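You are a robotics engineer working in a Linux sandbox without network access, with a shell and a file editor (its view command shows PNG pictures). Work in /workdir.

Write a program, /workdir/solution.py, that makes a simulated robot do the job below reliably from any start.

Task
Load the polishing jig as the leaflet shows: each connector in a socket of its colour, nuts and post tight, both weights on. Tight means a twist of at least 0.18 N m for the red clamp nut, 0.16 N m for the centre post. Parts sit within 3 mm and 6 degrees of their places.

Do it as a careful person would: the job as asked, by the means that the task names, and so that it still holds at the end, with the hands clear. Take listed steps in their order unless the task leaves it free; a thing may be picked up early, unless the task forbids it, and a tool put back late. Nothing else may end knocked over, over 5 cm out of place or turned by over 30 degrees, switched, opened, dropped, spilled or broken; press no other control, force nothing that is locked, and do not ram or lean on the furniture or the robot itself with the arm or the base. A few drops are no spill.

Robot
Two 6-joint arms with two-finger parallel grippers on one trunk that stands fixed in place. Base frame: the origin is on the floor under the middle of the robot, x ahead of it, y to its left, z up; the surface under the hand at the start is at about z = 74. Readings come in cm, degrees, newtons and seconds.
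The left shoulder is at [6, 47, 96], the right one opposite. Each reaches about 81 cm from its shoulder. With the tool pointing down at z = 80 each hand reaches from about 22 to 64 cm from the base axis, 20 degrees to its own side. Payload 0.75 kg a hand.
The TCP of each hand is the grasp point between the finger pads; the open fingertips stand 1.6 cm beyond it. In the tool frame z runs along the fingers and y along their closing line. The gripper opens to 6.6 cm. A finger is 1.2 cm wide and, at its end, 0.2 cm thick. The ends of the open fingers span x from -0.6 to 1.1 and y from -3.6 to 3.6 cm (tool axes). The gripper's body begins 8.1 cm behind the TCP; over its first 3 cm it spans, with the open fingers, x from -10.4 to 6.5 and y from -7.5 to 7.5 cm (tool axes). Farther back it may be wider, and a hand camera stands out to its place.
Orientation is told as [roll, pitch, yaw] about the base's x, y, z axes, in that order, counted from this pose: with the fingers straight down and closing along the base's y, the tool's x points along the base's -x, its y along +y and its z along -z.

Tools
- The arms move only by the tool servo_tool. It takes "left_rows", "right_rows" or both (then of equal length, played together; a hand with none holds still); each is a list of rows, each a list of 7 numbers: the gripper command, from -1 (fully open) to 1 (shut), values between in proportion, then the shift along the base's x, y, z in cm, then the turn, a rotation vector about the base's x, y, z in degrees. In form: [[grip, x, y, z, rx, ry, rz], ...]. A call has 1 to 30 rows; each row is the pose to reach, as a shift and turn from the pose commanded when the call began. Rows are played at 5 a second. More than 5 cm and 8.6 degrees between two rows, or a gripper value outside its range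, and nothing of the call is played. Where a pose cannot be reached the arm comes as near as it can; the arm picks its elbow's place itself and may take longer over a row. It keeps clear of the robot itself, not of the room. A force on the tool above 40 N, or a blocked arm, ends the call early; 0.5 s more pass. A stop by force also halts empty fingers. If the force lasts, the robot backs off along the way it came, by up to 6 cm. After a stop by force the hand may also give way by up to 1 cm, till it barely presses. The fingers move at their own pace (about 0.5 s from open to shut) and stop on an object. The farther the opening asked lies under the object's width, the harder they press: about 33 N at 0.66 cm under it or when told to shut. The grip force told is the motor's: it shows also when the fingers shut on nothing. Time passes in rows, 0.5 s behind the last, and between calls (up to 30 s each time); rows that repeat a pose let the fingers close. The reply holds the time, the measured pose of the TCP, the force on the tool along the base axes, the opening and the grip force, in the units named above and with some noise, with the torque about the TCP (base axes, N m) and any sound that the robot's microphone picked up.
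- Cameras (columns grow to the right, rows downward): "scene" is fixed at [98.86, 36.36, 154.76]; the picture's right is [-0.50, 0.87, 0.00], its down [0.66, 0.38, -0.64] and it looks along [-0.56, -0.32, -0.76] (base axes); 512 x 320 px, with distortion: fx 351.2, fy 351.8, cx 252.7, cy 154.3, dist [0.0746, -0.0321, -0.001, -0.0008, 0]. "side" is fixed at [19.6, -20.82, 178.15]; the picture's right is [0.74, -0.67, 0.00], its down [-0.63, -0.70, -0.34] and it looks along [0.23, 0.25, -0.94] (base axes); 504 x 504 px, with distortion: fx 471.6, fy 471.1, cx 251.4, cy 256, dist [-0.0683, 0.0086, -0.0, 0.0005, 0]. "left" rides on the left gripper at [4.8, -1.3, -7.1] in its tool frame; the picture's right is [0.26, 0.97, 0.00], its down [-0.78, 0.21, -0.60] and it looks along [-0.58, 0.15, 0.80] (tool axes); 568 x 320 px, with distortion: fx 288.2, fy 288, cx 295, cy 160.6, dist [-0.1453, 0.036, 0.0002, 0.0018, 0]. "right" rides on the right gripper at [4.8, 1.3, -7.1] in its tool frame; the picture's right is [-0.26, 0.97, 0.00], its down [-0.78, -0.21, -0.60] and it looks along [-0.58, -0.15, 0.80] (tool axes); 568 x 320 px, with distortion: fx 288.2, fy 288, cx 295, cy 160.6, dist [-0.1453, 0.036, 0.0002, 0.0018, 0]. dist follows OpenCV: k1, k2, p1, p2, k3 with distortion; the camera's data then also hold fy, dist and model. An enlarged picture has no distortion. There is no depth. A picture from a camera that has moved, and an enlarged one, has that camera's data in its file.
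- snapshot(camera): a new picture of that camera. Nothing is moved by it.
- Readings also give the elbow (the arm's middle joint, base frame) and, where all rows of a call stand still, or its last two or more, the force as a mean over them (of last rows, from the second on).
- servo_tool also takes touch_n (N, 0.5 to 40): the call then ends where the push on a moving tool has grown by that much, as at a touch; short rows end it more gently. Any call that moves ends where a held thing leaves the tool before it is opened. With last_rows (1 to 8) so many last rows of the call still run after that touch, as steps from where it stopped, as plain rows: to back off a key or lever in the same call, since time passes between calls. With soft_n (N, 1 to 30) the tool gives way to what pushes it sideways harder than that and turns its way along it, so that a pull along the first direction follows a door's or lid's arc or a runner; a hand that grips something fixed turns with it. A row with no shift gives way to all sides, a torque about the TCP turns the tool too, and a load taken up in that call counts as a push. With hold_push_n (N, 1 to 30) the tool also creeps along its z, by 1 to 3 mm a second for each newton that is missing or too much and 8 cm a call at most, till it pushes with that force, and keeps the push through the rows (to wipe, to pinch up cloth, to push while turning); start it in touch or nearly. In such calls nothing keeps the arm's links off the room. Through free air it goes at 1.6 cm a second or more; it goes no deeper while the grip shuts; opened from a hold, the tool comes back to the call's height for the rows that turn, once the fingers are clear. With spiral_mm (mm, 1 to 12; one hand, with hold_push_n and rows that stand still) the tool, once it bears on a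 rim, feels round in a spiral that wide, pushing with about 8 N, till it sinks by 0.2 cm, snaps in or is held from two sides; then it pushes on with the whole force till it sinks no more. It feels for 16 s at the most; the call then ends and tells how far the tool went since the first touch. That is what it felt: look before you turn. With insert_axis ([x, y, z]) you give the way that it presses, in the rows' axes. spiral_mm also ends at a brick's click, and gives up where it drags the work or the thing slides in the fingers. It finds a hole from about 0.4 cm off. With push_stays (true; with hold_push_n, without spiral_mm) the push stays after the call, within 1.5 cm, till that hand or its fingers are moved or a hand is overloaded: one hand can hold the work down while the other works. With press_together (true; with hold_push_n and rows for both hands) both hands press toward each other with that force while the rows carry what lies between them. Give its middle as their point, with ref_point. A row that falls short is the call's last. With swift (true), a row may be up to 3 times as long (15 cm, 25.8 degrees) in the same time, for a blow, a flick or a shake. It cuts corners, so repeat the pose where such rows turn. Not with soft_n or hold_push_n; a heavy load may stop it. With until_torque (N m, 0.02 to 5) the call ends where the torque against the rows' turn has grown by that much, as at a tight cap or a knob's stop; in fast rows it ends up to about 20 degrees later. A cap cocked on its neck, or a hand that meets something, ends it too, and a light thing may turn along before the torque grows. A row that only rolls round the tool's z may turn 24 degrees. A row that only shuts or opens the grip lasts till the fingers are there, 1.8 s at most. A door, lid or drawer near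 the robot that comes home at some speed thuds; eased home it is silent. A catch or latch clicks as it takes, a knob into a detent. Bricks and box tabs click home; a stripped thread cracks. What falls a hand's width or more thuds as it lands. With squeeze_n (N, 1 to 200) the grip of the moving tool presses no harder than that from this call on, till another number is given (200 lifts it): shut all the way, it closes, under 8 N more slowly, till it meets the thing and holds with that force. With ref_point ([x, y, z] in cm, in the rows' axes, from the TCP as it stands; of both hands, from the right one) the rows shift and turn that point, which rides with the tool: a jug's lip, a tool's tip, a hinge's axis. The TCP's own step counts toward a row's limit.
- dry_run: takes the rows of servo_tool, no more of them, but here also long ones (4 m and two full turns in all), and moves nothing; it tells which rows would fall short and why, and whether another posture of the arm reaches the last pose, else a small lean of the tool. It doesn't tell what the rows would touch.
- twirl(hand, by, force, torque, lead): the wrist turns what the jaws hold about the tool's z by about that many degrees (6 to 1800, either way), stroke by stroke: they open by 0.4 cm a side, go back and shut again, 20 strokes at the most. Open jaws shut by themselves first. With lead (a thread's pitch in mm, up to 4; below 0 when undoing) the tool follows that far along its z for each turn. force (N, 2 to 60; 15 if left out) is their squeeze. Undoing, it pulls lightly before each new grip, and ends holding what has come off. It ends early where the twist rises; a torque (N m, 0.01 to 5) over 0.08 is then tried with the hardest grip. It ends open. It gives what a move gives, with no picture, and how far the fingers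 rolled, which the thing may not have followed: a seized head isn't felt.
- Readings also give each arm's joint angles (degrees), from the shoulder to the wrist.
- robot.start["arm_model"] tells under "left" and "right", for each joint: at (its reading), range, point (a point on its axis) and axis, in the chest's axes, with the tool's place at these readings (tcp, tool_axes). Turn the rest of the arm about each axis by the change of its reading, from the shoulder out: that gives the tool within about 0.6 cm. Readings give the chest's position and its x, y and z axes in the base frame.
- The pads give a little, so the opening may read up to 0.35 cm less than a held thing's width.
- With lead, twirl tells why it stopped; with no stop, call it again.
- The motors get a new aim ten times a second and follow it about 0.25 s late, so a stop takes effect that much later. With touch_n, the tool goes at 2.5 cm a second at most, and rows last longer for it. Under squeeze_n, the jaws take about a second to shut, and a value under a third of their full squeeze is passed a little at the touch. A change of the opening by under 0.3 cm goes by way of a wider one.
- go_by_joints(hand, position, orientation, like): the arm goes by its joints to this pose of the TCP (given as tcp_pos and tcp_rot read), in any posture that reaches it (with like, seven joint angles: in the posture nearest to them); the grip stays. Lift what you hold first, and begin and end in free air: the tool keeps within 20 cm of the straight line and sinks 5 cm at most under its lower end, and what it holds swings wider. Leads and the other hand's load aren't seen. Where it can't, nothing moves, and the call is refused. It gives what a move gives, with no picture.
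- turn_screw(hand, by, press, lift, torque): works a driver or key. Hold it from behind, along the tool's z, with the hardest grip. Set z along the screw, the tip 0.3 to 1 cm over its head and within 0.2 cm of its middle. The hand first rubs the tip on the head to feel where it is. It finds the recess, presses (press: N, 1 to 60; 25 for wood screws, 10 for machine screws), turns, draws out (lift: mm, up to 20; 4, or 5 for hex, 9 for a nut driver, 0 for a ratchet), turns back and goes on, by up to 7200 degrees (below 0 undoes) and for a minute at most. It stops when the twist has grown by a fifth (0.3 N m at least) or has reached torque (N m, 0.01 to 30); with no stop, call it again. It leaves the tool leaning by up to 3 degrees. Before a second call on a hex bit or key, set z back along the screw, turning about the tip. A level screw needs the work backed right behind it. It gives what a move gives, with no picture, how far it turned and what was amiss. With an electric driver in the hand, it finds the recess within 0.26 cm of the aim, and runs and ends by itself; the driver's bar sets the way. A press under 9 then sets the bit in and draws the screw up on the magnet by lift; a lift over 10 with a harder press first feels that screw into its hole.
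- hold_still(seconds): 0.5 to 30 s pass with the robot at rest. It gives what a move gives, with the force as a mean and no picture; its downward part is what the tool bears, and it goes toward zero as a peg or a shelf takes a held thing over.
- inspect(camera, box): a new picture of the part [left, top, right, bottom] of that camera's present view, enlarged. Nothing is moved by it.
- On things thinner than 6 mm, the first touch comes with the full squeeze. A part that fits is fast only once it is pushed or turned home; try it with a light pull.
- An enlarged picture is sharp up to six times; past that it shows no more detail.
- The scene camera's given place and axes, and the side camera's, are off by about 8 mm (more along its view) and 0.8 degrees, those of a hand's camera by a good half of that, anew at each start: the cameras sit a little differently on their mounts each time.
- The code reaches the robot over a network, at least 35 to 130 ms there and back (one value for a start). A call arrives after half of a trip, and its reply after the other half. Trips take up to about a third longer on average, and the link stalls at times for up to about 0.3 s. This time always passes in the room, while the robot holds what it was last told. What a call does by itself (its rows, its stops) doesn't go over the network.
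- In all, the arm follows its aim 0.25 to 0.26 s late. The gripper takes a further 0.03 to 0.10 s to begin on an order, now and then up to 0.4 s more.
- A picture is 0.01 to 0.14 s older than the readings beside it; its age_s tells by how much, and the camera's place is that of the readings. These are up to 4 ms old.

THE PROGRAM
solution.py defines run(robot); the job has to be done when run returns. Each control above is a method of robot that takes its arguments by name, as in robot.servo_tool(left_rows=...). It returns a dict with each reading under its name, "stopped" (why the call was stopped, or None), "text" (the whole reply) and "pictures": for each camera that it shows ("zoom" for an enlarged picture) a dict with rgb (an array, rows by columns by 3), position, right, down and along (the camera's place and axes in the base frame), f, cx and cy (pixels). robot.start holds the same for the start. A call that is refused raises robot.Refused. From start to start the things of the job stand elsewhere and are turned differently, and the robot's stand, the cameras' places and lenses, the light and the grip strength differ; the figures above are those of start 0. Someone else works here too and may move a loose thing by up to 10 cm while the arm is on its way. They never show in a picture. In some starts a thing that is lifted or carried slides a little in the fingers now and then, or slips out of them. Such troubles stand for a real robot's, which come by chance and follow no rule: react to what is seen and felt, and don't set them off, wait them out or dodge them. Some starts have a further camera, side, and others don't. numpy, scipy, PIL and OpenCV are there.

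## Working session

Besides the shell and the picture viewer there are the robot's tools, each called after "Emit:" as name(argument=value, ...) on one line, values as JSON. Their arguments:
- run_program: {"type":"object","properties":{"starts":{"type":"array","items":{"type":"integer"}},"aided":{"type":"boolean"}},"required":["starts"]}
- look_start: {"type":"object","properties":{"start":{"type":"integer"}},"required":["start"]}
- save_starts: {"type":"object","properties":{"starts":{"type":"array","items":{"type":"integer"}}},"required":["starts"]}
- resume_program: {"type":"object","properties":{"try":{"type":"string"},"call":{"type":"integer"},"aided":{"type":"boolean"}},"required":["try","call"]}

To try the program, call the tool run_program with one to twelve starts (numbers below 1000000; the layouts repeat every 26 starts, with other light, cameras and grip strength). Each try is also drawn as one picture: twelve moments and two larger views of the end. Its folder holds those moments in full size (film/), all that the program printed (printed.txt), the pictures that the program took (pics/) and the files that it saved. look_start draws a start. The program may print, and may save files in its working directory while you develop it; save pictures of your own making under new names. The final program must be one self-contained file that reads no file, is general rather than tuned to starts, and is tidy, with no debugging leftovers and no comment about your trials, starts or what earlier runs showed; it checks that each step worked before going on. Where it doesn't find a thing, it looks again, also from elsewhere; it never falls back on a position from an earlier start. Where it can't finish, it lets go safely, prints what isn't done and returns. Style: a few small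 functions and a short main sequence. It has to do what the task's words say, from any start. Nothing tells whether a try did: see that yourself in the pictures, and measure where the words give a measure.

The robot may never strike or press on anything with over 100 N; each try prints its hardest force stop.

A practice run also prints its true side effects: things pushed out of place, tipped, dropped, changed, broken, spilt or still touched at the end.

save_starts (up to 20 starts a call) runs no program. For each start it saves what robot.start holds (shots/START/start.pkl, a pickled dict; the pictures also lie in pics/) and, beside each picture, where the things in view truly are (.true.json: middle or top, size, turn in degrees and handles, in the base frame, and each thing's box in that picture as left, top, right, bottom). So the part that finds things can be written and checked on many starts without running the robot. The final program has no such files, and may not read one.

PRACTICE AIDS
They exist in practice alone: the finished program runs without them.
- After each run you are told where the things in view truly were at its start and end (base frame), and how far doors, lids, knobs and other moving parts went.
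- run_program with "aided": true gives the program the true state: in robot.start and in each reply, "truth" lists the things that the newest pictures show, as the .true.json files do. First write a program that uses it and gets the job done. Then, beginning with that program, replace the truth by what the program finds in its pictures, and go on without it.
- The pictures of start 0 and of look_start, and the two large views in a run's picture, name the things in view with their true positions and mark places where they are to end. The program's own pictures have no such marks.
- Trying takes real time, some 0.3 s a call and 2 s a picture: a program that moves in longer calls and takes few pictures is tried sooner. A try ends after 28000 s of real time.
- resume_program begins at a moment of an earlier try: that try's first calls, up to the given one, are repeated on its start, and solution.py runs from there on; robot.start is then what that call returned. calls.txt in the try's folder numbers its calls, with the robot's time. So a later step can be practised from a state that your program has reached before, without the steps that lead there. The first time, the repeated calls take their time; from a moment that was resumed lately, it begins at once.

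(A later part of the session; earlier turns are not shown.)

Emit:
run_program(starts=[0,1,3,5,8,9], aided=true)

```text
start 0: the program crashed; ended at 455 s after 347 calls; force stops 0; side effects: none; picture: runs/027_start0/film.png
truly, at the start (base frame, cm): blue stub connector middle [44.1, 27.7, 76.9], turned -92.0 degrees; blue stub connector middle [48.0, 24.0, 76.9], turned -92.0 degrees; clamp bar middle [26.8, 18.7, 74.4], turned -125.0 degrees; beige stub connector middle [44.0, 24.1, 76.9], turned -92.0 degrees; beige stub connector middle [48.2, 31.2, 76.9], turned -92.0 degrees; clamp bar middle [62.1, 34.4, 74.4], turned -115.0 degrees; teal stub connector middle [44.2, 31.3, 76.9], turned -92.0 degrees; teal stub connector middle [48.1, 27.6, 76.9], turned -92.0 degrees; clamp bar middle [59.2, 19.3, 74.4], turned 163.0 degrees; ring weight middle [61.5, -21.2, 74.7], turned -85.0 degrees; ring weight middle [53.3, -37.1, 74.7], turned 66.0 degrees; red clamp nut middle [61.9, -4.7, 75.4], turned 28.0 degrees; red clamp nut middle [43.1, -34.7, 75.4], turned -76.0 degrees; red clamp nut middle [55.7, -9.3, 75.4], turned -154.0 degrees; centre post middle [34.7, -21.3, 79.8], turned -75.0 degrees; connector rack middle [46.1, 27.7, 74.7], turned -92.0 degrees
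truly, at the end (base frame, cm): blue stub connector middle [44.2, 27.7, 76.9], turned -92.0 degrees; blue stub connector middle [48.1, 23.9, 76.9], turned -92.0 degrees; clamp bar middle [26.8, 18.7, 74.4], turned -125.0 degrees; beige stub connector middle [44.1, 24.1, 76.9], turned -92.0 degrees; beige stub connector middle [48.3, 31.1, 76.9], turned -92.0 degrees; clamp bar middle [62.1, 34.4, 74.4], turned -115.0 degrees; teal stub connector middle [47.6, -0.4, 79.1], turned 150.0 degrees; teal stub connector middle [48.2, 27.5, 76.9], turned -92.0 degrees; clamp bar middle [59.2, 19.3, 74.4], turned 163.0 degrees; ring weight middle [61.5, -21.2, 74.7], turned -85.0 degrees; ring weight middle [53.3, -37.1, 74.7], turned 66.0 degrees; red clamp nut middle [61.9, -4.7, 75.4], turned 28.0 degrees; red clamp nut middle [49.4, 5.1, 82.2], turned -95.0 degrees; red clamp nut middle [55.7, -9.3, 75.4], turned -154.0 degrees; centre post middle [34.7, -21.3, 79.8], turned -75.0 degrees; jig plate middle [51.1, 2.0, 78.0], turned -90.0 degrees
c347 cpu 32 pics 140
Traceback (most recent call last):
  File "solution.py", line 1686, in run
    try: run1(Spy(robot))
         ~~~~^^^^^^^^^^^^
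  File "solution.py", line 1761, in run1
    insert(hand,seats[10],things); orbit(hand,part,hand.tool,-45,4); let_go(hand); part.rest_on(seats[10].base); glide(hand,hand.tool@BACK); gauge(hand,part,seats[10],things)
    ~~~~~~^^^^^^^^^^^^^^^^^^^^^^^
  File "solution.py", line 1709, in g
    r=f(*a,**k)
  File "solution.py", line 1445, in insert
    glide(hand, goal(), 0.6)
    ~~~~~^^^^^^^^^^^^^^^^^^^
  File "solution.py", line 1024, in glide
    hand.follow(hand.true.joints(path))
    ~~~~~~~~~~~^^^^^^^^^^^^^^^^^^^^^^^^
  File "solution.py", line 641, in follow
    self.play(aims)
    ~~~~~~~~~^^^^^^
  File "solution.py", line 625, in play
    raise Trouble("the arm was " + self.reply["stopped"])
<run_path>.Trouble: the arm was stopped in row 4 (right hand): the held thing left the tool; the commanded pose is now the measured one

start 1: the program crashed; ended at 678 s after 475 calls; force stops 0; side effects: none; picture: runs/027_start1/film.png
truly, at the start (base frame, cm): blue stub connector middle [45.3, 26.6, 76.9], turned -90.0 degrees; blue stub connector middle [49.3, 23.0, 76.9], turned -90.0 degrees; clamp bar middle [29.0, 2.5, 74.4], turned -115.0 degrees; beige stub connector middle [45.3, 23.0, 76.9], turned -90.0 degrees; beige stub connector middle [49.2, 30.2, 76.9], turned -90.0 degrees; clamp bar middle [68.3, 27.6, 74.4], turned 21.0 degrees; teal stub connector middle [45.2, 30.2, 76.9], turned -90.0 degrees; teal stub connector middle [49.3, 26.6, 76.9], turned -90.0 degrees; clamp bar middle [62.8, 12.4, 74.4], turned 86.0 degrees; ring weight middle [33.4, -28.6, 74.7], turned 5.0 degrees; ring weight middle [50.2, -35.8, 74.7], turned -98.0 degrees; red clamp nut middle [63.7, -4.9, 75.4], turned 2.0 degrees; red clamp nut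 middle [52.6, -29.2, 75.4], turned -73.0 degrees; red clamp nut middle [39.2, -17.2, 75.4], turned -38.0 degrees; centre post middle [40.5, -4.2, 79.8], turned -179.0 degrees; connector rack middle [47.3, 26.6, 74.7], turned -90.0 degrees
truly, at the end (base frame, cm): blue stub connector middle [45.3, 26.6, 76.9], turned -90.0 degrees; blue stub connector middle [49.3, 23.0, 76.9], turned -90.0 degrees; clamp bar middle [29.0, 2.5, 74.4], turned -115.0 degrees; beige stub connector middle [45.3, 23.0, 76.9], turned -90.0 degrees; beige stub connector middle [49.3, 30.2, 76.9], turned -90.0 degrees; clamp bar middle [68.3, 27.6, 74.4], turned 21.0 degrees; teal stub connector middle [47.4, -0.5, 78.8], turned -30.0 degrees; teal stub connector middle [49.3, 26.6, 76.9], turned -90.0 degrees; clamp bar middle [62.8, 12.4, 74.4], turned 86.0 degrees; ring weight middle [33.4, -28.6, 74.7], turned 5.0 degrees; ring weight middle [50.2, -35.8, 74.7], turned -98.0 degrees; red clamp nut middle [63.7, -4.9, 75.4], turned 2.0 degrees; red clamp nut middle [49.1, 4.9, 82.2], turned -119.0 degrees; red clamp nut middle [39.2, -17.2, 75.4], turned -38.0 degrees; centre post middle [40.5, -4.2, 79.8], turned -179.0 degrees; connector rack middle [47.3, 26.6, 74.7], turned -90.0 degrees
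c475 cpu 45 pics 201
Traceback (most recent call last):
  File "solution.py", line 1686, in run
    try: run1(Spy(robot))
         ~~~~^^^^^^^^^^^^
  File "solution.py", line 1763, in run1
    hand=probe(hands,seats[12],things,8); save('post',hands,things); mount(hands,hand,seats[12],things); save('screwed',hands,things)
  File "solution.py", line 1743, in probe
    hand,grip,end,part=next_leg(hands,seat,things); park([o for o in hands if o is not hand],things)
                       ~~~~~~~~^^^^^^^^^^^^^^^^^^^
  File "solution.py", line 1715, in g
    r=f(*a,**k); print(f'  < {name} c{len(LOG)}',show(r,*a,**k)); return r
  File "solution.py", line 1561, in next_leg
    raise Trouble("no such part was found")
<run_path>.Trouble: no such part was found

start 3: the program crashed; ended at 934 s after 723 calls; force stops 0; side effects: jig post is still touched; picture: runs/027_start3/film.png
truly, at the start (base frame, cm): blue stub connector middle [41.8, 20.0, 76.9], turned -77.0 degrees; blue stub connector middle [46.5, 17.4, 76.9], turned -77.0 degrees; clamp bar middle [65.0, 38.8, 74.4], turned -33.0 degrees; beige stub connector middle [42.6, 16.5, 76.9], turned -77.0 degrees; beige stub connector middle [44.9, 24.4, 76.9], turned -77.0 degrees; clamp bar middle [69.1, 27.1, 74.4], turned -9.0 degrees; teal stub connector middle [41.0, 23.5, 76.9], turned -77.0 degrees; teal stub connector middle [45.7, 20.9, 76.9], turned -77.0 degrees; clamp bar middle [38.7, 31.8, 74.4], turned -169.0 degrees; ring weight middle [67.1, -34.6, 74.7], turned 143.0 degrees; ring weight middle [47.6, -39.6, 74.7], turned 2.0 degrees; red clamp nut middle [41.8, 4.8, 75.4], turned -64.0 degrees; red clamp nut middle [57.1, -9.8, 75.4], turned -64.0 degrees; red clamp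 nut middle [62.5, -9.1, 75.4], turned -78.0 degrees; centre post middle [55.1, -43.9, 79.8], turned -111.0 degrees; connector rack middle [43.7, 20.4, 74.7], turned -77.0 degrees
truly, at the end (base frame, cm): blue stub connector middle [42.0, 19.9, 76.9], turned -78.0 degrees; blue stub connector middle [46.6, 17.2, 76.9], turned -78.0 degrees; clamp bar middle [65.0, 38.8, 74.4], turned -33.0 degrees; beige stub connector middle [42.7, 16.4, 76.9], turned -78.0 degrees; beige stub connector middle [45.2, 24.3, 76.9], turned -78.0 degrees; clamp bar middle [69.1, 27.1, 74.4], turned -9.0 degrees; teal stub connector middle [52.4, -0.4, 78.5], turned -30.0 degrees; teal stub connector middle [45.9, 20.7, 76.9], turned -78.0 degrees; clamp bar middle [38.7, 31.8, 74.4], turned -169.0 degrees; ring weight middle [67.1, -34.6, 74.7], turned 143.0 degrees; ring weight middle [47.6, -39.6, 74.7], turned 2.0 degrees; red clamp nut middle [54.1, 5.3, 81.4], turned -117.0 degrees; red clamp nut middle [57.1, -9.8, 75.4], turned -64.0 degrees; red clamp nut middle [62.5, -9.1, 75.4], turned -78.0 degrees; centre post middle [52.9, 0.2, 85.0], turned 8.0 degrees; jig plate middle [56.0, 2.0, 77.5], turned -90.0 degrees
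c723 cpu 98 pics 259
Traceback (most recent call last):
  File "solution.py", line 1686, in run
    try: run1(Spy(robot))
         ~~~~^^^^^^^^^^^^
  File "solution.py", line 1763, in run1
    hand=probe(hands,seats[12],things,8); save('post',hands,things); mount(hands,hand,seats[12],things); save('screwed',hands,things)
                                                                     ~~~~~^^^^^^^^^^^^^^^^^^^^^^^^^^^^^
  File "solution.py", line 1534, in mount
    insert(hand, seat, things)
    ~~~~~~^^^^^^^^^^^^^^^^^^^^
  File "solution.py", line 1709, in g
    r=f(*a,**k)
  File "solution.py", line 1445, in insert
    glide(hand, goal(), 0.6)
    ~~~~~^^^^^^^^^^^^^^^^^^^
  File "solution.py", line 1024, in glide
    hand.follow(hand.true.joints(path))
    ~~~~~~~~~~~^^^^^^^^^^^^^^^^^^^^^^^^
  File "solution.py", line 641, in follow
    self.play(aims)
    ~~~~~~~~~^^^^^^
  File "solution.py", line 625, in play
    raise Trouble("the arm was " + self.reply["stopped"])
<run_path>.Trouble: the arm was stopped in row 9 (right hand): the arm was blocked; the commanded pose is now the measured one

start 5: the program crashed; ended at 455 s after 342 calls; force stops 0; side effects: none; picture: runs/027_start5/film.png
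truly, at the start (base frame, cm): blue stub connector middle [48.8, 28.3, 76.9], turned -84.0 degrees; blue stub connector middle [53.1, 25.2, 76.9], turned -84.0 degrees; clamp bar middle [51.1, 16.1, 74.4], turned -73.0 degrees; beige stub connector middle [49.2, 24.8, 76.9], turned -84.0 degrees; beige stub connector middle [52.4, 32.3, 76.9], turned -84.0 degrees; clamp bar middle [42.0, 16.4, 74.4], turned -17.0 degrees; teal stub connector middle [48.4, 31.9, 76.9], turned -84.0 degrees; teal stub connector middle [52.8, 28.8, 76.9], turned -84.0 degrees; clamp bar middle [63.4, -7.5, 74.4], turned 77.0 degrees; ring weight middle [62.4, -29.8, 74.7], turned -124.0 degrees; ring weight middle [51.7, -34.1, 74.7], turned -160.0 degrees; red clamp nut middle [38.2, -28.2, 75.4], turned 120.0 degrees; red clamp nut middle [63.0, -40.3, 75.4], turned 129.0 degrees; red clamp nut middle [73.2, -21.1, 75.4], turned -167.0 degrees; centre post middle [37.4, 0.7, 79.8], turned 112.0 degrees; connector rack middle [50.8, 28.6, 74.7], turned -84.0 degrees
truly, at the end (base frame, cm): blue stub connector middle [48.8, 28.3, 76.9], turned -84.0 degrees; blue stub connector middle [53.2, 25.1, 76.9], turned -84.0 degrees; clamp bar middle [51.1, 16.1, 74.4], turned -73.0 degrees; beige stub connector middle [49.2, 24.7, 76.9], turned -84.0 degrees; beige stub connector middle [52.4, 32.3, 76.9], turned -84.0 degrees; clamp bar middle [42.0, 16.4, 74.4], turned -17.0 degrees; teal stub connector middle [47.5, -0.3, 78.5], turned -30.0 degrees; teal stub connector middle [52.8, 28.7, 76.9], turned -84.0 degrees; clamp bar middle [63.4, -7.5, 74.4], turned 77.0 degrees; ring weight middle [62.4, -29.8, 74.7], turned -124.0 degrees; ring weight middle [51.7, -34.1, 74.7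], turned -160.0 degrees; red clamp nut middle [49.1, 5.3, 81.4], turned -115.0 degrees; red clamp nut middle [63.0, -40.3, 75.4], turned 129.0 degrees; red clamp nut middle [73.2, -21.1, 75.4], turned -167.0 degrees; centre post middle [37.4, 0.7, 79.8], turned 112.0 degrees; jig plate middle [51.0, 2.0, 77.5], turned -90.0 degrees
c342 cpu 36 pics 154
Traceback (most recent call last):
  File "solution.py", line 1686, in run
    try: run1(Spy(robot))
         ~~~~^^^^^^^^^^^^
  File "solution.py", line 1761, in run1
    insert(hand,seats[10],things); orbit(hand,part,hand.tool,-45,4); let_go(hand); part.rest_on(seats[10].base); glide(hand,hand.tool@BACK); gauge(hand,part,seats[10],things)
    ~~~~~~^^^^^^^^^^^^^^^^^^^^^^^
  File "solution.py", line 1709, in g
    r=f(*a,**k)
  File "solution.py", line 1438, in insert
    peck(hand, pose(aside) @ goal(seat.entry))
    ~~~~^^^^^^^^^^^^^^^^^^^^^^^^^^^^^^^^^^^^^^
  File "solution.py", line 1715, in g
    r=f(*a,**k); print(f'  < {name} c{len(LOG)}',show(r,*a,**k)); return r
  File "solution.py", line 1416, in peck
    settle(hand, over, hand.hold)
    ~~~~~~^^^^^^^^^^^^^^^^^^^^^^^
  File "solution.py", line 1032, in settle
    hand.trim(goal, point, slack)
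    ~~~~~~~~~^^^^^^^^^^^^^^^^^^^^
  File "solution.py", line 656, in trim
    self.play([aim + (self.aim - aim) * k for k in ((0.3, 0.08, 0) if np.abs(aim - self.aim).max() > 0.8 else (0,))])
    ~~~~~~~~~^^^^^^^^^^^^^^^^^^^^^^^^^^^^^^^^^^^^^^^^^^^^^^^^^^^^^^^^^^^^^^^^^^^^^^^^^^^^^^^^^^^^^^^^^^^^^^^^^^^^^^^^
  File "solution.py", line 625, in play
    raise Trouble("the arm was " + self.reply["stopped"])
<run_path>.Trouble: the arm was stopped in row 3 (right hand): the held thing left the tool; the commanded pose is now the measured one

start 8: the program crashed; ended at 476 s after 397 calls; force stops 0; side effects: jig nut is still touched; picture: runs/027_start8/film.png
truly, at the start (base frame, cm): blue stub connector middle [56.0, 25.2, 76.9], turned -91.0 degrees; blue stub connector middle [59.9, 21.5, 76.9], turned -91.0 degrees; clamp bar middle [41.0, 26.4, 74.4], turned -115.0 degrees; beige stub connector middle [55.9, 21.6, 76.9], turned -91.0 degrees; beige stub connector middle [60.1, 28.7, 76.9], turned -91.0 degrees; clamp bar middle [37.7, 40.7, 74.4], turned 69.0 degrees; teal stub connector middle [56.1, 28.8, 76.9], turned -91.0 degrees; teal stub connector middle [60.0, 25.1, 76.9], turned -91.0 degrees; clamp bar middle [62.1, 12.5, 74.4], turned 4.0 degrees; ring weight middle [61.9, -13.0, 74.7], turned 92.0 degrees; ring weight middle [68.1, -28.4, 74.7], turned 112.0 degrees; red clamp nut middle [54.0, -29.0, 75.4], turned 154.0 degrees; red clamp nut middle [34.5, -27.0, 75.4], turned -97.0 degrees; red clamp nut middle [50.6, -39.3, 75.4], turned 70.0 degrees; centre post middle [37.1, -11.9, 79.8], turned 75.0 degrees; nut board middle [44.5, -21.5, 74.6], turned -90.0 degrees
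truly, at the end (base frame, cm): blue stub connector middle [56.1, 25.2, 76.9], turned -92.0 degrees; blue stub connector middle [60.0, 21.5, 76.9], turned -92.0 degrees; clamp bar middle [41.0, 26.4, 74.4], turned -115.0 degrees; beige stub connector middle [56.0, 21.6, 76.9], turned -92.0 degrees; beige stub connector middle [60.2, 28.7, 76.9], turned -92.0 degrees; clamp bar middle [37.7, 40.7, 74.4], turned 69.0 degrees; teal stub connector middle [47.4, 0.0, 79.6], turned -30.0 degrees; teal stub connector middle [60.1, 25.1, 76.9], turned -92.0 degrees; clamp bar middle [62.1, 12.5, 74.4], turned 4.0 degrees; ring weight middle [61.9, -13.0, 74.7], turned 92.0 degrees; ring weight middle [68.1, -28.4, 74.7], turned 112.0 degrees; red clamp nut middle [54.0, -29.0, 75.4], turned 154.0 degrees; red clamp nut middle [34.5, -27.0, 75.4], turned -97.0 degrees; red clamp nut middle [49.4, 5.6, 82.4], turned 68.0 degrees; centre post middle [37.1, -11.9, 79.8], turned 75.0 degrees; jig plate middle [50.8, 2.3, 78.2], turned -90.0 degrees
c397 cpu 37 pics 156
Traceback (most recent call last):
  File "solution.py", line 1686, in run
    try: run1(Spy(robot))
         ~~~~^^^^^^^^^^^^
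  File "solution.py", line 1761, in run1
    insert(hand,seats[10],things); orbit(hand,part,hand.tool,-45,4); let_go(hand); part.rest_on(seats[10].base); glide(hand,hand.tool@BACK); gauge(hand,part,seats[10],things)
    ~~~~~~^^^^^^^^^^^^^^^^^^^^^^^
  File "solution.py", line 1709, in g
    r=f(*a,**k)
  File "solution.py", line 1439, in insert
    hand.feel(things, jig)
    ~~~~~~~~~^^^^^^^^^^^^^
  File "solution.py", line 827, in feel
    raise Trouble("it slipped out")
<run_path>.Trouble: it slipped out

start 9: the program crashed; ended at 51 s after 24 calls; force stops 0; side effects: none; picture: runs/027_start9/film.png
truly, at the start (base frame, cm): blue stub connector middle [38.5, 16.1, 76.9], turned -114.0 degrees; blue stub connector middle [40.7, 11.2, 76.9], turned -114.0 degrees; clamp bar middle [54.7, 26.4, 74.4], turned -135.0 degrees; beige stub connector middle [37.1, 12.8, 76.9], turned -114.0 degrees; beige stub connector middle [43.6, 17.8, 76.9], turned -114.0 degrees; clamp bar middle [35.4, -8.9, 74.4], turned -21.0 degrees; teal stub connector middle [39.9, 19.4, 76.9], turned -114.0 degrees; teal stub connector middle [42.2, 14.5, 76.9], turned -114.0 degrees; clamp bar middle [64.5, 19.0, 74.4], turned -82.0 degrees; ring weight middle [57.9, -37.2, 74.7], turned -90.0 degrees; ring weight middle [64.9, -46.3, 74.7], turned -149.0 degrees; red clamp nut middle [59.8, -24.4, 75.4], turned -173.0 degrees; red clamp nut middle [59.0, 6.4, 75.4], turned -162.0 degrees; red clamp nut middle [57.7, -49.6, 75.4], turned -99.0 degrees; centre post middle [63.9, -8.7, 79.8], turned 58.0 degrees; connector rack middle [40.3, 15.3, 74.7], turned -114.0 degrees
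truly, at the end (base frame, cm): blue stub connector middle [38.5, 16.1, 76.9], turned -114.0 degrees; blue stub connector middle [40.7, 11.2, 76.9], turned -114.0 degrees; clamp bar middle [54.7, 26.4, 74.4], turned -135.0 degrees; beige stub connector middle [37.1, 12.8, 76.9], turned -114.0 degrees; beige stub connector middle [43.6, 17.8, 76.9], turned -114.0 degrees; clamp bar middle [35.4, -8.9, 74.4], turned -21.0 degrees; teal stub connector middle [39.9, 19.4, 76.9], turned -114.0 degrees; teal stub connector middle [42.2, 14.5, 76.9], turned -114.0 degrees; clamp bar middle [64.5, 19.0, 74.4], turned -82.0 degrees; ring weight middle [57.9, -37.2, 74.7], turned -90.0 degrees; ring weight middle [64.9, -46.3, 74.7], turned -149.0 degrees; red clamp nut middle [59.8, -24.4, 75.4], turned -173.0 degrees; red clamp nut middle [59.0, 6.4, 75.4], turned -162.0 degrees; red clamp nut middle [57.7, -49.6, 75.4], turned -99.0 degrees; centre post middle [63.9, -8.7, 79.8], turned 58.0 degrees; nut board middle [44.5, -31.5, 74.6], turned -90.0 degrees
c24 cpu 2 pics 10
Traceback (most recent call last):
  File "solution.py", line 1686, in run
    try: run1(Spy(robot))
         ~~~~^^^^^^^^^^^^
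  File "solution.py", line 1758, in run1
    on=Onlooker(robot); hands=[Hand(robot,n,on) for n in('left','right')]; things=[STAND]; seats=seats_of(get_ready(hands,things))
                                                                                                          ~~~~~~~~~^^^^^^^^^^^^^^
  File "solution.py", line 1735, in get_ready
    j=_ready(hands,things); save('survey',hands,things); return j
  File "solution.py", line 1612, in get_ready
    jig = find_jig(hands)
  File "solution.py", line 1293, in find_jig
    fit = first_sight(hand)
  File "solution.py", line 1286, in first_sight
    raise Trouble("the jig was not found")
<run_path>.Trouble: the jig was not found
```

```bash
cd /workdir; for s in 0 1 3 5 8; do echo "--- $s"; grep "DATA\|PROBE\|Trouble\|insert" runs/027_start$s/trace.txt | cut -c1-150; done; cat runs/027_start9/trace.txt | cut -c1-120
```

```text
--- 0
> insert c132 a teal connector az72
PROBE nut right 73.85379819077305 34.12765098573181
DATA nut 0 9 aside [0. 0.] arm [0.08 0.15 0.58] level 0.583 seen [ 0.05  0.05  0.57 -0.41  0.25 -0.67]
DATA nut 1 7 aside [-0.18  0.17] arm [-0.04  0.26  0.66] level 0.662 seen [-0.02  0.3   0.66  0.82 -0.22 -0.19]
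DATA nut 2 15 aside [0. 0.] arm [0.05 0.01 0.58] level 0.623 seen [ 0.04  0.02  0.57  0.23  0.12 -0.28]
DATA nut 3 15 aside [0.06 0.08] arm [0.1  0.12 0.49] level 0.593 seen [ 0.04  0.02  0.56  0.16  0.12 -0.18]
DATA nut 4 15 aside [0. 0.] arm [0.01 0.03 0.53] level 0.612 seen [-0.01  0.    0.53 -0.01  0.21 -0.36]
DATA nut 5 14 aside [ 0.13 -0.08] arm [0.03 0.01 0.53] level 0.611 seen [-0.01 -0.    0.52 -0.17  0.15 -0.94]
DATA nut 6 15 aside [0. 0.] arm [0.08 0.13 0.5 ] level 0.627 seen [-0.    0.05  0.55  0.    0.18 -0.57]
DATA nut 7 12 aside [-0.12 -0.22] arm [-0.04 -0.02  0.51] level 0.621 seen [-0.05  0.02  0.52  0.01  0.   -0.76]
> insert c307 the nut at the beige connectors az74
--- 1
> insert c161 a teal connector az-103
PROBE nut right 75.40898538833095 34.30887551564318
DATA nut 0 8 aside [0. 0.] arm [-0.02  0.06  0.49] level 0.491 seen [-0.04  0.05  0.46 -0.14  0.14 -0.05]
DATA nut 1 11 aside [-0.18  0.17] arm [-0.03  0.09  0.48] level 0.494 seen [-0.03  0.08  0.48 -0.18  0.13 -0.01]
DATA nut 2 7 aside [0. 0.] arm [0.07 0.14 0.51] level 0.530 seen [ 0.08  0.13  0.49 -0.18  0.18  0.27]
DATA nut 3 12 aside [0.06 0.08] arm [0.05 0.14 0.48] level 0.526 seen [ 0.04  0.09  0.48 -0.17  0.11 -0.66]
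DATA nut 4 10 aside [0. 0.] arm [0.05 0.03 0.54] level 0.589 seen [ 0.04  0.04  0.49 -0.38  0.4  -0.28]
DATA nut 5 12 aside [ 0.13 -0.08] arm [-0.07  0.01  0.48] level 0.576 seen [-0.02  0.06  0.48 -0.15  0.1   0.24]
DATA nut 6 8 aside [0. 0.] arm [-0.02  0.11  0.49] level 0.579 seen [-0.02  0.06  0.51 -0.13  0.04 -0.1 ]
DATA nut 7 6 aside [-0.12 -0.22] arm [-0.2  -0.36  0.56] level 0.661 seen [-0.16 -0.35  0.57  0.03 -0.06  0.25]
> insert c307 the nut at the beige connectors az72
--- 3
> insert c142 a teal connector az-93
PROBE nut left -13.599723373594044 24.021293240089484
DATA nut 0 7 aside [0. 0.] arm [0.03 0.01 0.58] level 0.585 seen [0.01 0.   0.62 0.23 0.9  0.32]
DATA nut 1 8 aside [-0.18  0.17] arm [-0.02  0.02  0.6 ] level 0.620 seen [0.02 0.04 0.57 0.11 0.53 0.1 ]
DATA nut 2 12 aside [0. 0.] arm [ 0.12 -0.03  0.56] level 0.633 seen [-0.   -0.04  0.62 -0.06  1.3   0.09]
DATA nut 3 12 aside [0.06 0.08] arm [ 0.16 -0.01  0.69] level 0.694 seen [-0.02  0.06  0.64  2.5   5.43  0.44]
DATA nut 4 8 aside [0. 0.] arm [0.01 0.02 0.62] level 0.706 seen [0.02 0.02 0.6  0.18 0.44 0.4 ]
DATA nut 5 8 aside [ 0.13 -0.08] arm [ 0.21 -0.04  0.7 ] level 0.797 seen [-0.01  0.04  0.68  2.13  5.58  0.28]
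DATA nut 6 15 aside [0. 0.] arm [ 0.12 -0.02  0.61] level 0.721 seen [ 0.   -0.01  0.62  0.14  1.07  0.41]
DATA nut 7 7 aside [-0.12 -0.22] arm [-0.16 -0.38  0.7 ] level 0.817 seen [-0.15 -0.35  0.7  -0.14  0.76 -0.28]
> insert c299 the nut at the beige connectors az-14
PROBE post right 75.325441223977 39.293862328750386
DATA post 0 12 aside [0. 0.] arm [0.09 0.26 0.59] level 0.609 seen [ 0.13  0.26  0.61  1.04 -0.13 -0.54]
DATA post 1 12 aside [-0.18  0.17] arm [-0.    0.18  0.56] level 0.553 seen [ 0.08  0.22  0.63  2.39 -0.7   0.45]
DATA post 2 10 aside [0. 0.] arm [0.21 0.11 0.64] level 0.556 seen [ 0.15  0.44  0.58  3.65 -1.73 -1.61]
DATA post 3 15 aside [0.06 0.08] arm [0.22 0.3  0.65] level 0.736 seen [ 0.27  0.39  0.67  5.09 -4.86 -1.71]
DATA post 4 15 aside [0. 0.] arm [0.15 0.24 0.56] level 0.690 seen [ 0.03 -0.01  0.58  3.64 -3.98 -1.1 ]
DATA post 5 15 aside [ 0.13 -0.08] arm [ 0.03 -0.1   0.59] level 0.692 seen [ 0.05  0.04  0.64  6.33 -4.5  -2.07]
DATA post 6 14 aside [0. 0.] arm [-0.11  0.01  0.39] level 0.409 seen [  0.36   1.66   0.91  20.6  -11.38  -2.24]
DATA post 7 10 aside [-0.12 -0.22] arm [0.43 0.36 5.34] level 4.913 seen [  0.46   0.35   5.28  15.41 -15.66  -0.82]
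> insert c465 the centre post az86
--- 5
> insert c140 a teal connector az-97
PROBE nut right 73.84788302225574 28.813881245187368
DATA nut 0 7 aside [0. 0.] arm [0.03 0.06 0.53] level 0.530 seen [ 0.08  0.07  0.5  -0.08  0.16  0.07]
DATA nut 1 10 aside [-0.18  0.17] arm [-0.13  0.2   0.67] level 0.710 seen [-0.03  0.28  0.64  2.4  -1.36  0.26]
DATA nut 2 8 aside [0. 0.] arm [0.08 0.16 0.51] level 0.603 seen [ 0.05  0.11  0.52 -0.13  0.26 -0.25]
DATA nut 3 12 aside [0.06 0.08] arm [0.12 0.16 0.53] level 0.628 seen [ 0.12  0.14  0.53 -0.    0.36 -0.17]
DATA nut 4 8 aside [0. 0.] arm [0.01 0.07 0.51] level 0.644 seen [0.03 0.08 0.51 0.   0.26 0.19]
DATA nut 5 13 aside [ 0.13 -0.08] arm [0.09 0.04 0.55] level 0.661 seen [ 0.08  0.07  0.53 -0.04  0.3  -0.43]
DATA nut 6 15 aside [0. 0.] arm [0.05 0.12 0.52] level 0.677 seen [ 0.04  0.12  0.52  0.07  0.39 -0.11]
DATA nut 7 9 aside [-0.12 -0.22] arm [0.02 0.03 0.54] level 0.691 seen [ 0.04  0.09  0.53  0.15  0.39 -0.23]
> insert c297 the nut at the beige connectors az72
--- 8
> insert c133 a teal connector az-92
PROBE nut right 73.98529642025558 34.4725968001751
DATA nut 0 10 aside [0. 0.] arm [0.02 0.02 0.53] level 0.525 seen [ 0.03  0.04  0.51 -0.51  0.07 -0.26]
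DATA nut 1 12 aside [-0.18  0.17] arm [-0.27  0.24  0.64] level 0.631 seen [-0.3   0.1   0.59 -3.92  1.73  0.71]
DATA nut 2 6 aside [0. 0.] arm [0.07 0.06 0.51] level 0.585 seen [ 0.04 -0.05  0.58 -0.15  0.38  0.24]
DATA nut 3 12 aside [0.06 0.08] arm [0.05 0.11 0.54] level 0.593 seen [ 0.01 -0.01  0.54  0.03  0.27 -0.01]
DATA nut 4 15 aside [0. 0.] arm [0.05 0.05 0.53] level 0.595 seen [ 0.02 -0.03  0.57  0.31  0.07 -0.81]
DATA nut 5 12 aside [ 0.13 -0.08] arm [0.03 0.06 0.51] level 0.624 seen [-0.01  0.02  0.51 -0.05  0.19  0.25]
DATA nut 6 7 aside [0. 0.] arm [0.03 0.14 0.44] level 0.624 seen [ 0.01  0.01  0.51 -0.03  0.17 -0.53]
DATA nut 7 8 aside [-0.12 -0.22] arm [-0.02  0.07  0.54] level 0.737 seen [-0.02  0.04  0.52  0.08 -0.    0.12]
> insert c290 the nut at the beige connectors az74
  #0 overview left [ 25.12  20.05 106.15]
    #1 c6 6.6* 0.94/226 [ 0.14 -0.55 -0.45 -0.4   0.36 -0.26]
  #2 overview left [ 25.12  20.04 106.16]
  #3 overview left [ 39.9    9.93 106.05]
  #4 overview left [ 29.89  45.08 106.37]
    #5 c13 jig* 0.32/1047 [-2.96  5.25  3.08 -6.33 -0.54  6.44]
  #6 overview left [ 44.95  25.05 106.13]
  #7 overview left [ 24.99  54.91 106.34]
  #8 overview left [ 40.12  29.94 106.15]
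  #9 overview left [ 24.98   4.77 106.03]
cpu 2 pics 10
```

```bash
cd /workdir && wc -l src/*.py dev/*.py && cat src/a_geo.py src/b_models.py
```

```text
   206 src/a_geo.py
   122 src/b_models.py
   195 src/c_vision.py
   152 src/d_arm.py
   161 src/e_eye.py
   137 src/f_plan.py
    90 src/g_move.py
   240 src/h_survey.py
   242 src/i_skills.py
    88 src/j_main.py
    57 dev/base0.py
    29 dev/calib.py
    14 dev/calls.py
    24 dev/e1.py
    15 dev/e10.py
     9 dev/e11.py
    16 dev/e12.py
    23 dev/e13.py
    24 dev/e14.py
    25 dev/e15.py
     9 dev/e16.py
    25 dev/e17.py
    42 dev/e2.py
    32 dev/e3.py
    20 dev/e4.py
    50 dev/e5.py
    28 dev/e6.py
    14 dev/e7.py
    29 dev/e8.py
    15 dev/e9.py
     4 dev/ed.py
    15 dev/env.py
    20 dev/env0.py
    16 dev/ev.py
    47 dev/hook.py
    18 dev/kin.py
    13 dev/lay.py
    52 dev/models0.py
    14 dev/mont.py
    21 dev/plot.py
    10 dev/show.py
     8 dev/viz.py
    45 dev/x0.py
    85 dev/x1.py
    23 dev/x2.py
    37 dev/x3.py
  2561 total
"""Loads the polishing jig: connectors, clamp bars, nuts, centre post, ring weights.

Lengths are in cm, angles in degrees; poses are 4 x 4 matrices in the base frame.
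"""
from functools import cache
from itertools import product

import cv2
import numpy as np
from scipy.spatial import ConvexHull, cKDTree
from scipy.spatial.transform import Rotation

TABLE = 74.0
UP = np.array([0.0, 0.0, 1.0])


# ---------------------------------------------------------------- poses

def pose(place=(0, 0, 0), turn=(0, 0, 0)):
    """The pose at a place, turned by a rotation vector."""
    T = np.eye(4)
    T[:3, :3] = cv2.Rodrigues(np.radians(np.asarray(turn, float)))[0]
    T[:3, 3] = place
    return T


def spin(axis, angle):
    """Turns about axis 0, 1 or 2, for one angle or an array of them."""
    a = np.radians(angle)
    i, j = (axis + 1) % 3, (axis + 2) % 3
    T = np.broadcast_to(np.eye(4), np.shape(a) + (4, 4)).copy()
    T[..., i, i] = T[..., j, j] = np.cos(a)
    T[..., j, i], T[..., i, j] = np.sin(a), -np.sin(a)
    return T


def inv(T):
    return np.linalg.inv(T)


def norm(v):
    return np.linalg.norm(v, axis=-1)


def unit(v):
    return v / (norm(v)[..., None] + 1e-12)


def carry(T, points):
    """Points as one pose or an array of poses puts them."""
    points = np.asarray(points, float)
    return points @ np.swapaxes(T[..., :3, :3], -1, -2) + (T[..., None, :3, 3] if T.ndim > 2 else T[:3, 3])


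def raised(T, height):
    return pose(UP * height) @ T


def nudge(T, step):
    """T shifted by step[:3] and turned about its own origin by step[3:], both along the base's axes."""
    out = pose(turn=step[3:]) @ T
    out[:3, 3] = T[:3, 3] + step[:3]
    return out


def gap(A, B):
    """The step that nudges B into A."""
    turn = Rotation.from_matrix(A[..., :3, :3] @ np.swapaxes(B[..., :3, :3], -1, -2)).as_rotvec(degrees=True)
    return np.concatenate([A[..., :3, 3] - B[..., :3, 3], turn], axis=-1)


def lever(arm):
    """Maps a small step about one point to the same step about a point that far from it."""
    M = np.eye(6)
    M[:3, 3:] = np.radians(np.cross(np.eye(3), arm).T)
    return M


def spread(*sigmas):
    return np.diag(np.square(np.array(sigmas, float)))


def heading_of(v):
    return np.degrees(np.arctan2(v[1], v[0]))


def tilt_of(T):
    return np.degrees(np.arccos(np.clip(T[..., 2, 2], -1, 1)))


# ---------------------------------------------------------------- shapes

class Shape:
    """Convex solids with colours, and points along the edges that a camera can find."""

    def __init__(self, pitch=0.12):
        self.pitch = pitch
        self.planes, self.firsts, self.colours = np.zeros((0, 4)), [], np.zeros((0, 3))
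        self.edges, self.rounds, self.skin = np.zeros((0, 7)), [], np.zeros((0, 3))

    def along(self, a, b, pitch):
        count = int(np.ceil(norm(b - a) / pitch))
        return a + np.outer((np.arange(count) + 0.5) / count, b - a)

    def outline(self, corners, drawn=False):
        """Edges through the corners; drawn ones lie flat on a face, as the rims of holes do."""
        corners = np.asarray(corners, float)
        for a, b in zip(corners, corners[1:]):
            points = self.along(a, b, self.pitch)
            self.edges = np.r_[self.edges, np.c_[points, np.tile(np.r_[unit(b - a), drawn], (len(points), 1))]]
        return self

    def circle(self, x, y, z, radius, drawn=False):
        a = np.linspace(0, 2 * np.pi, max(int(2 * np.pi * radius / self.pitch), 16), endpoint=False)
        c, s, o = np.cos(a), np.sin(a), np.zeros(len(a))
        self.edges = np.r_[self.edges, np.c_[x + radius * c, y + radius * s, z + o, -s, c, o, o + drawn]]
        return self

    def solid(self, corners, colour, edged=True):
        corners = np.asarray(corners, float)
        hull = ConvexHull(corners)
        planes = hull.equations[np.unique(hull.equations.round(4) + 0.0, axis=0, return_index=True)[1]]
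        self.firsts.append(len(self.planes))
        self.planes = np.r_[self.planes, planes]
        self.colours = np.r_[self.colours, np.tile(colour, (len(planes), 1))]
        for i, k in product(range(len(hull.simplices)), range(3)):
            j = hull.neighbors[i, k]
            bend = hull.equations[i, :3] @ hull.equations[j, :3]
            if i < j and bend < 0.99:
                a, b = corners[np.delete(hull.simplices[i], k)]
                self.skin = np.r_[self.skin, [a, b], self.along(a, b, max(0.4, 2 * self.pitch))]
                if edged:
                    self.outline([a, b])
        self.skin = np.unique(self.skin.round(2), axis=0)
        self.low, self.high = self.skin.min(axis=0), self.skin.max(axis=0)
        return self

    def box(self, size, z0, colour, at=np.eye(4), edged=True):
        x, y, z = size
        return self.solid(carry(at, list(product((-x / 2, x / 2), (-y / 2, y / 2), (z0, z0 + z)))), colour, edged)

    def round(self, r0, z0, r1, z1, colour, x=0.0, y=0.0, rims=(True, True), sides=True):
        """A cylinder or cone that stands along z."""
        a = np.linspace(0, 2 * np.pi, 12 if max(r0, r1) < 0.7 else 20, endpoint=False)
        ends = ((r0, z0), (r1, z1))
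        self.solid([(x + r * np.cos(t), y + r * np.sin(t), z) for r, z in ends for t in a], colour, False)
        for (r, z), rim in zip(ends, rims):
            if rim:
                self.circle(x, y, z, r)
        if sides:
            self.rounds.append((x, y, r0, z0, r1, z1))
        return self

    def contour(self, eye):
        """Edge points (place, direction, drawn) as seen from eye, with the flanks of round parts."""
        found = [self.edges]
        for x, y, r0, z0, r1, z1 in self.rounds:
            far = np.hypot(eye[0] - x, eye[1] - y)
            radius = r0 + (r1 - r0) * (eye[2] - z0) / (z1 - z0)
            if far > abs(radius) * 1.1:
                for side in (-1, 1):
                    t = np.arctan2(eye[1] - y, eye[0] - x) + side * np.arccos(radius / far)
                    a, b = (np.array([x + r * np.cos(t), y + r * np.sin(t), z]) for r, z in ((r0, z0), (r1, z1)))
                    points = self.along(a, b, self.pitch)
                    found.append(np.c_[points, np.tile(np.r_[unit(b - a), 0], (len(points), 1))])
        return np.concatenate(found)

    def cast(self, eye, rays):
        """For each ray from eye: how far along it the shape is met (inf for never), and on which plane."""
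        slope = (rays @ self.planes[:, :3].T).astype(np.float32)
        slope[slope == 0] = 1e-9
        t = -(self.planes @ np.r_[eye, 1]).astype(np.float32) / slope
        entering = np.where(slope < 0, t, -np.inf)
        enter = np.maximum.reduceat(entering, self.firsts, axis=1)
        leave = np.minimum.reduceat(np.where(slope > 0, t, np.inf), self.firsts, axis=1)
        depth = np.where((enter < leave) & (enter > 0), enter, np.inf).min(axis=1)
        return depth, (entering == depth[:, None]).argmax(axis=1)

    def clearance(self, points):
        """How far each point lies outside the shape, at least (negative inside)."""
        outside = np.maximum(self.low - points, points - self.high)
        outside = np.maximum(np.maximum(outside[..., 0], outside[..., 1]), outside[..., 2])
        near = outside < 2
        beyond = points[near] @ self.planes[:, :3].T + self.planes[:, 3]
        outside[near] = np.maximum(np.maximum.reduceat(beyond, self.firsts, axis=1).min(axis=1), outside[near])
        return outside


class Thing:
    """A shape at a pose T. One that has a base moves with it."""

    def __init__(self, shape, T, kind=None, base=None):
        self.shape, self.kind, self.base = shape, kind, base
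        self.T = T

    @property
    def T(self):
        return self.base.T @ self.local if self.base else self.local

    @T.setter
    def T(self, T):
        self.local = inv(self.base.T) @ T if self.base else T

    def rest_on(self, base):
        T, self.base = self.T, base
        self.T = T


# ---------------------------------------------------------------- the things of the job

GREEN, WHITE, GREY = np.array([0.2, 0.5, 0.35]), np.array([0.85, 0.85, 0.83]), np.array([0.75, 0.76, 0.74])
BLACK, RED, GOLD = np.array([0.14, 0.14, 0.15]), np.array([0.85, 0.1, 0.1]), np.array([0.9, 0.75, 0.3])
MIRROR = np.full(3, np.nan)
PLASTIC = {"blue": np.array([0.15, 0.22, 0.8]), "beige": np.array([0.85, 0.73, 0.5]),
           "teal": np.array([0.1, 0.62, 0.62])}

PLATE_TOP = TABLE + 2.2
STATIONS = {colour: spin(2, 120 * k) @ pose((3.8, 0, 0)) @ spin(2, 90) for k, colour in enumerate(PLASTIC)}
SOCKETS = [pose((x, 0, 0)) for x in (-1.9, 1.9)]
HOLDERS = [pose((x, y, 0.6)) for x, y in product((-3.6, 0, 3.6), (-2, 2))]


def rectangle(x, y, z):
    return np.array([(-x, -y, z), (x, -y, z), (x, y, z), (-x, y, z), (-x, -y, z)]) * [0.5, 0.5, 1]


def jig_shape():
    """The plate in its nest; the origin is the middle of its top, with the blue station along x."""
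    rim = [carry(spin(2, a), (6.4, 0, 0)) for a in range(30, 391, 60)]
    shape = Shape(0.15).solid([p - UP * z for p in rim[:6] for z in (0, 1.2)], WHITE, False).outline(rim)
    shape.box((15, 15, 1), -2.2, BLACK, edged=False).box((2.4, 19.6, 0.7), -2.2, BLACK, edged=False)
    for colour, station in STATIONS.items():
        for socket in SOCKETS:
            shape.box((1.57, 1.41, 1.1), 0, PLASTIC[colour], station @ socket)
            shape.outline(carry(station @ socket, rectangle(1.19, 1.03, 1.1)), drawn=True)
        x, y = station[:2, 3]
        shape.round(0.28, 0, 0.28, 3.78, MIRROR, x, y, (False, False)).circle(x, y, 3.87, 0.2, drawn=True)
    return shape.round(0.39, 0, 0.39, 0.5, MIRROR, rims=(False, False))


def rack_shape():
    shape = Shape(0.15).box((12.3, 8.9, 0.6), 0, WHITE)
    for holder in HOLDERS:
        shape.box((1.62, 1.45, 0.8), 0, WHITE * 0.9, holder)
    return shape


def connector_shape(colour):
    shape = Shape(0.07).box((0.917, 0.755, 1.27), 0, colour).box((0.981, 0.811, 1.186), 1.27, colour)
    shape.round(0.265, 2.456, 0.265, 3.27, MIRROR, rims=(False, False))
    shape.round(0.265, 3.27, 0.154, 4.59, MIRROR, rims=(False, False))
    return shape.round(0.154, 4.59, 0.154, 4.6, WHITE, rims=(False, True), sides=False)


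def bar_shape():
    shape = Shape(0.1).box((5.6, 1.8, 0.8), 0, BLACK)
    for (x, radius), z in product(((-1.9, 0.345), (0, 0.375), (1.9, 0.345)), (0, 0.8)):
        shape.circle(x, 0, z, radius, drawn=True)
    return shape


def nut_shape():
    shape = Shape(0.09).round(0.79, 0.02, 0.79, 0.22, RED).round(0.54, 0.22, 0.54, 1.87, RED, rims=(False, False))
    return shape.round(1.28, 1.87, 1.28, 2.8, RED).round(1.28, 2.8, 1.2, 2.9, RED, rims=(False, True), sides=False)


def post_shape():
    shape = Shape(0.14).round(0.85, 0, 0.85, 0.85, MIRROR).round(0.79, 0.85, 0.79, 6.7, MIRROR, rims=(False, False))
    shape.round(1.48, 6.7, 1.48, 7.58, MIRROR, rims=(True, False))
    shape.round(1.48, 7.58, 1.37, 7.68, WHITE, rims=(False, True), sides=False)
    shape.round(0.49, 7.68, 0.49, 11.25, MIRROR, rims=(False, False))
    return shape.round(0.49, 11.25, 0.3, 11.6, MIRROR, rims=(False, True), sides=False)


def weight_shape():
    shape = Shape(0.14).round(2.39, 0.06, 2.39, 1.32, MIRROR, rims=(True, False))
    shape.round(2.39, 1.32, 2.33, 1.4, GOLD, rims=(False, True), sides=False)
    return shape.circle(0, 0, 1.4, 0.61, drawn=True).circle(0, 0, 0, 0.61, drawn=True)


def board_shape(length, width, pins):
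    shape = Shape(0.2).box((length, width, 0.6), 0, WHITE)
    for x, radius, top in pins:
        shape.round(radius, 0.6, radius, top, WHITE, x, rims=(False, False), sides=False)
    return shape


def leaflet_shape():
    """The sheet and its prop; the origin is the middle of its lower edge."""
    face = [(15, -21, 26.6), (0, -21, 0), (0, 21, 0), (15, 21, 26.6)]
    return Shape(0.4).solid(face + [(19, y, z) for _, y, z in face], WHITE, False).outline(face)


STAND = Thing(Shape(0.5).box((30, 130, 10), 0, BLACK), pose((5, 0, TABLE)), "stand")
SHAPES = {"jig": jig_shape(), "leaflet": leaflet_shape(), "rack": rack_shape(),
          "nut rest": board_shape(16.4, 4.8, [(x, 0.25, 1.3) for x in (-5.8, 0, 5.8)]),
          "post rest": board_shape(5, 5, [(0, 0.35, 1.6)]),
          "bar": bar_shape(), "nut": nut_shape(), "post": post_shape(), "weight": weight_shape(),
          **{name: connector_shape(colour) for name, colour in PLASTIC.items()}}


# ---------------------------------------------------------------- the gripper, in its tool frame

OPEN = 6.6
TIP = np.array([0.34, 0, 1.55])


@cache
def jaws(opening):
    """Both fingers at an opening, which is best rounded to a tenth of a millimetre."""
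    tip = np.array([(x, y, TIP[2]) for x in (-0.17, 0.85) for y in (0, 0.16)])
    root = np.array([(-2.35, 0.605, -5.65), (-2.35, 3.0, -5.65), (1.97, 0.437, -3.65), (1.97, 2.27, -3.65)])
    slide = np.array([(x, y, z) for y in (0.5, 2.7)
                      for x, z in ((-2.4, -7.5), (-2.4, -5.6), (2, -3.65), (3.05, -4.8), (3.05, -5.8), (2, -7.5))])
    shape = Shape(0.08)
    for side in (-1, 1):
        ends, starts, carriage = ((part + (0, opening / 2, 0)) * (1, side, 1) for part in (tip, root, slide))
        shape.solid(np.r_[ends, starts], BLACK, False).solid(carriage, BLACK, False).outline(ends[[0, 2, 3, 1]])
        for k in (0, 2, 3):
            shape.outline([ends[k], ends[k] + (starts[k] - ends[k]) * 3.5 / (ends[k, 2] - starts[k, 2])])
    return shape


def palm_shape(side):
    """Rail, wrist and both cameras."""
    shape = Shape(0.3).box((4.4, 15, 3.2), -10.6, BLACK, edged=False).box((6.5, 7, 13), -23, BLACK, edged=False)
    shape.box((5, 4.6, 4.4), -13.8, BLACK, pose((-7.9, 0, 0)), False)
    return shape.box((4.6, 2.2, 2.2), -8.8, BLACK, pose((4.3, 1.4 * side, 0)), False)
```

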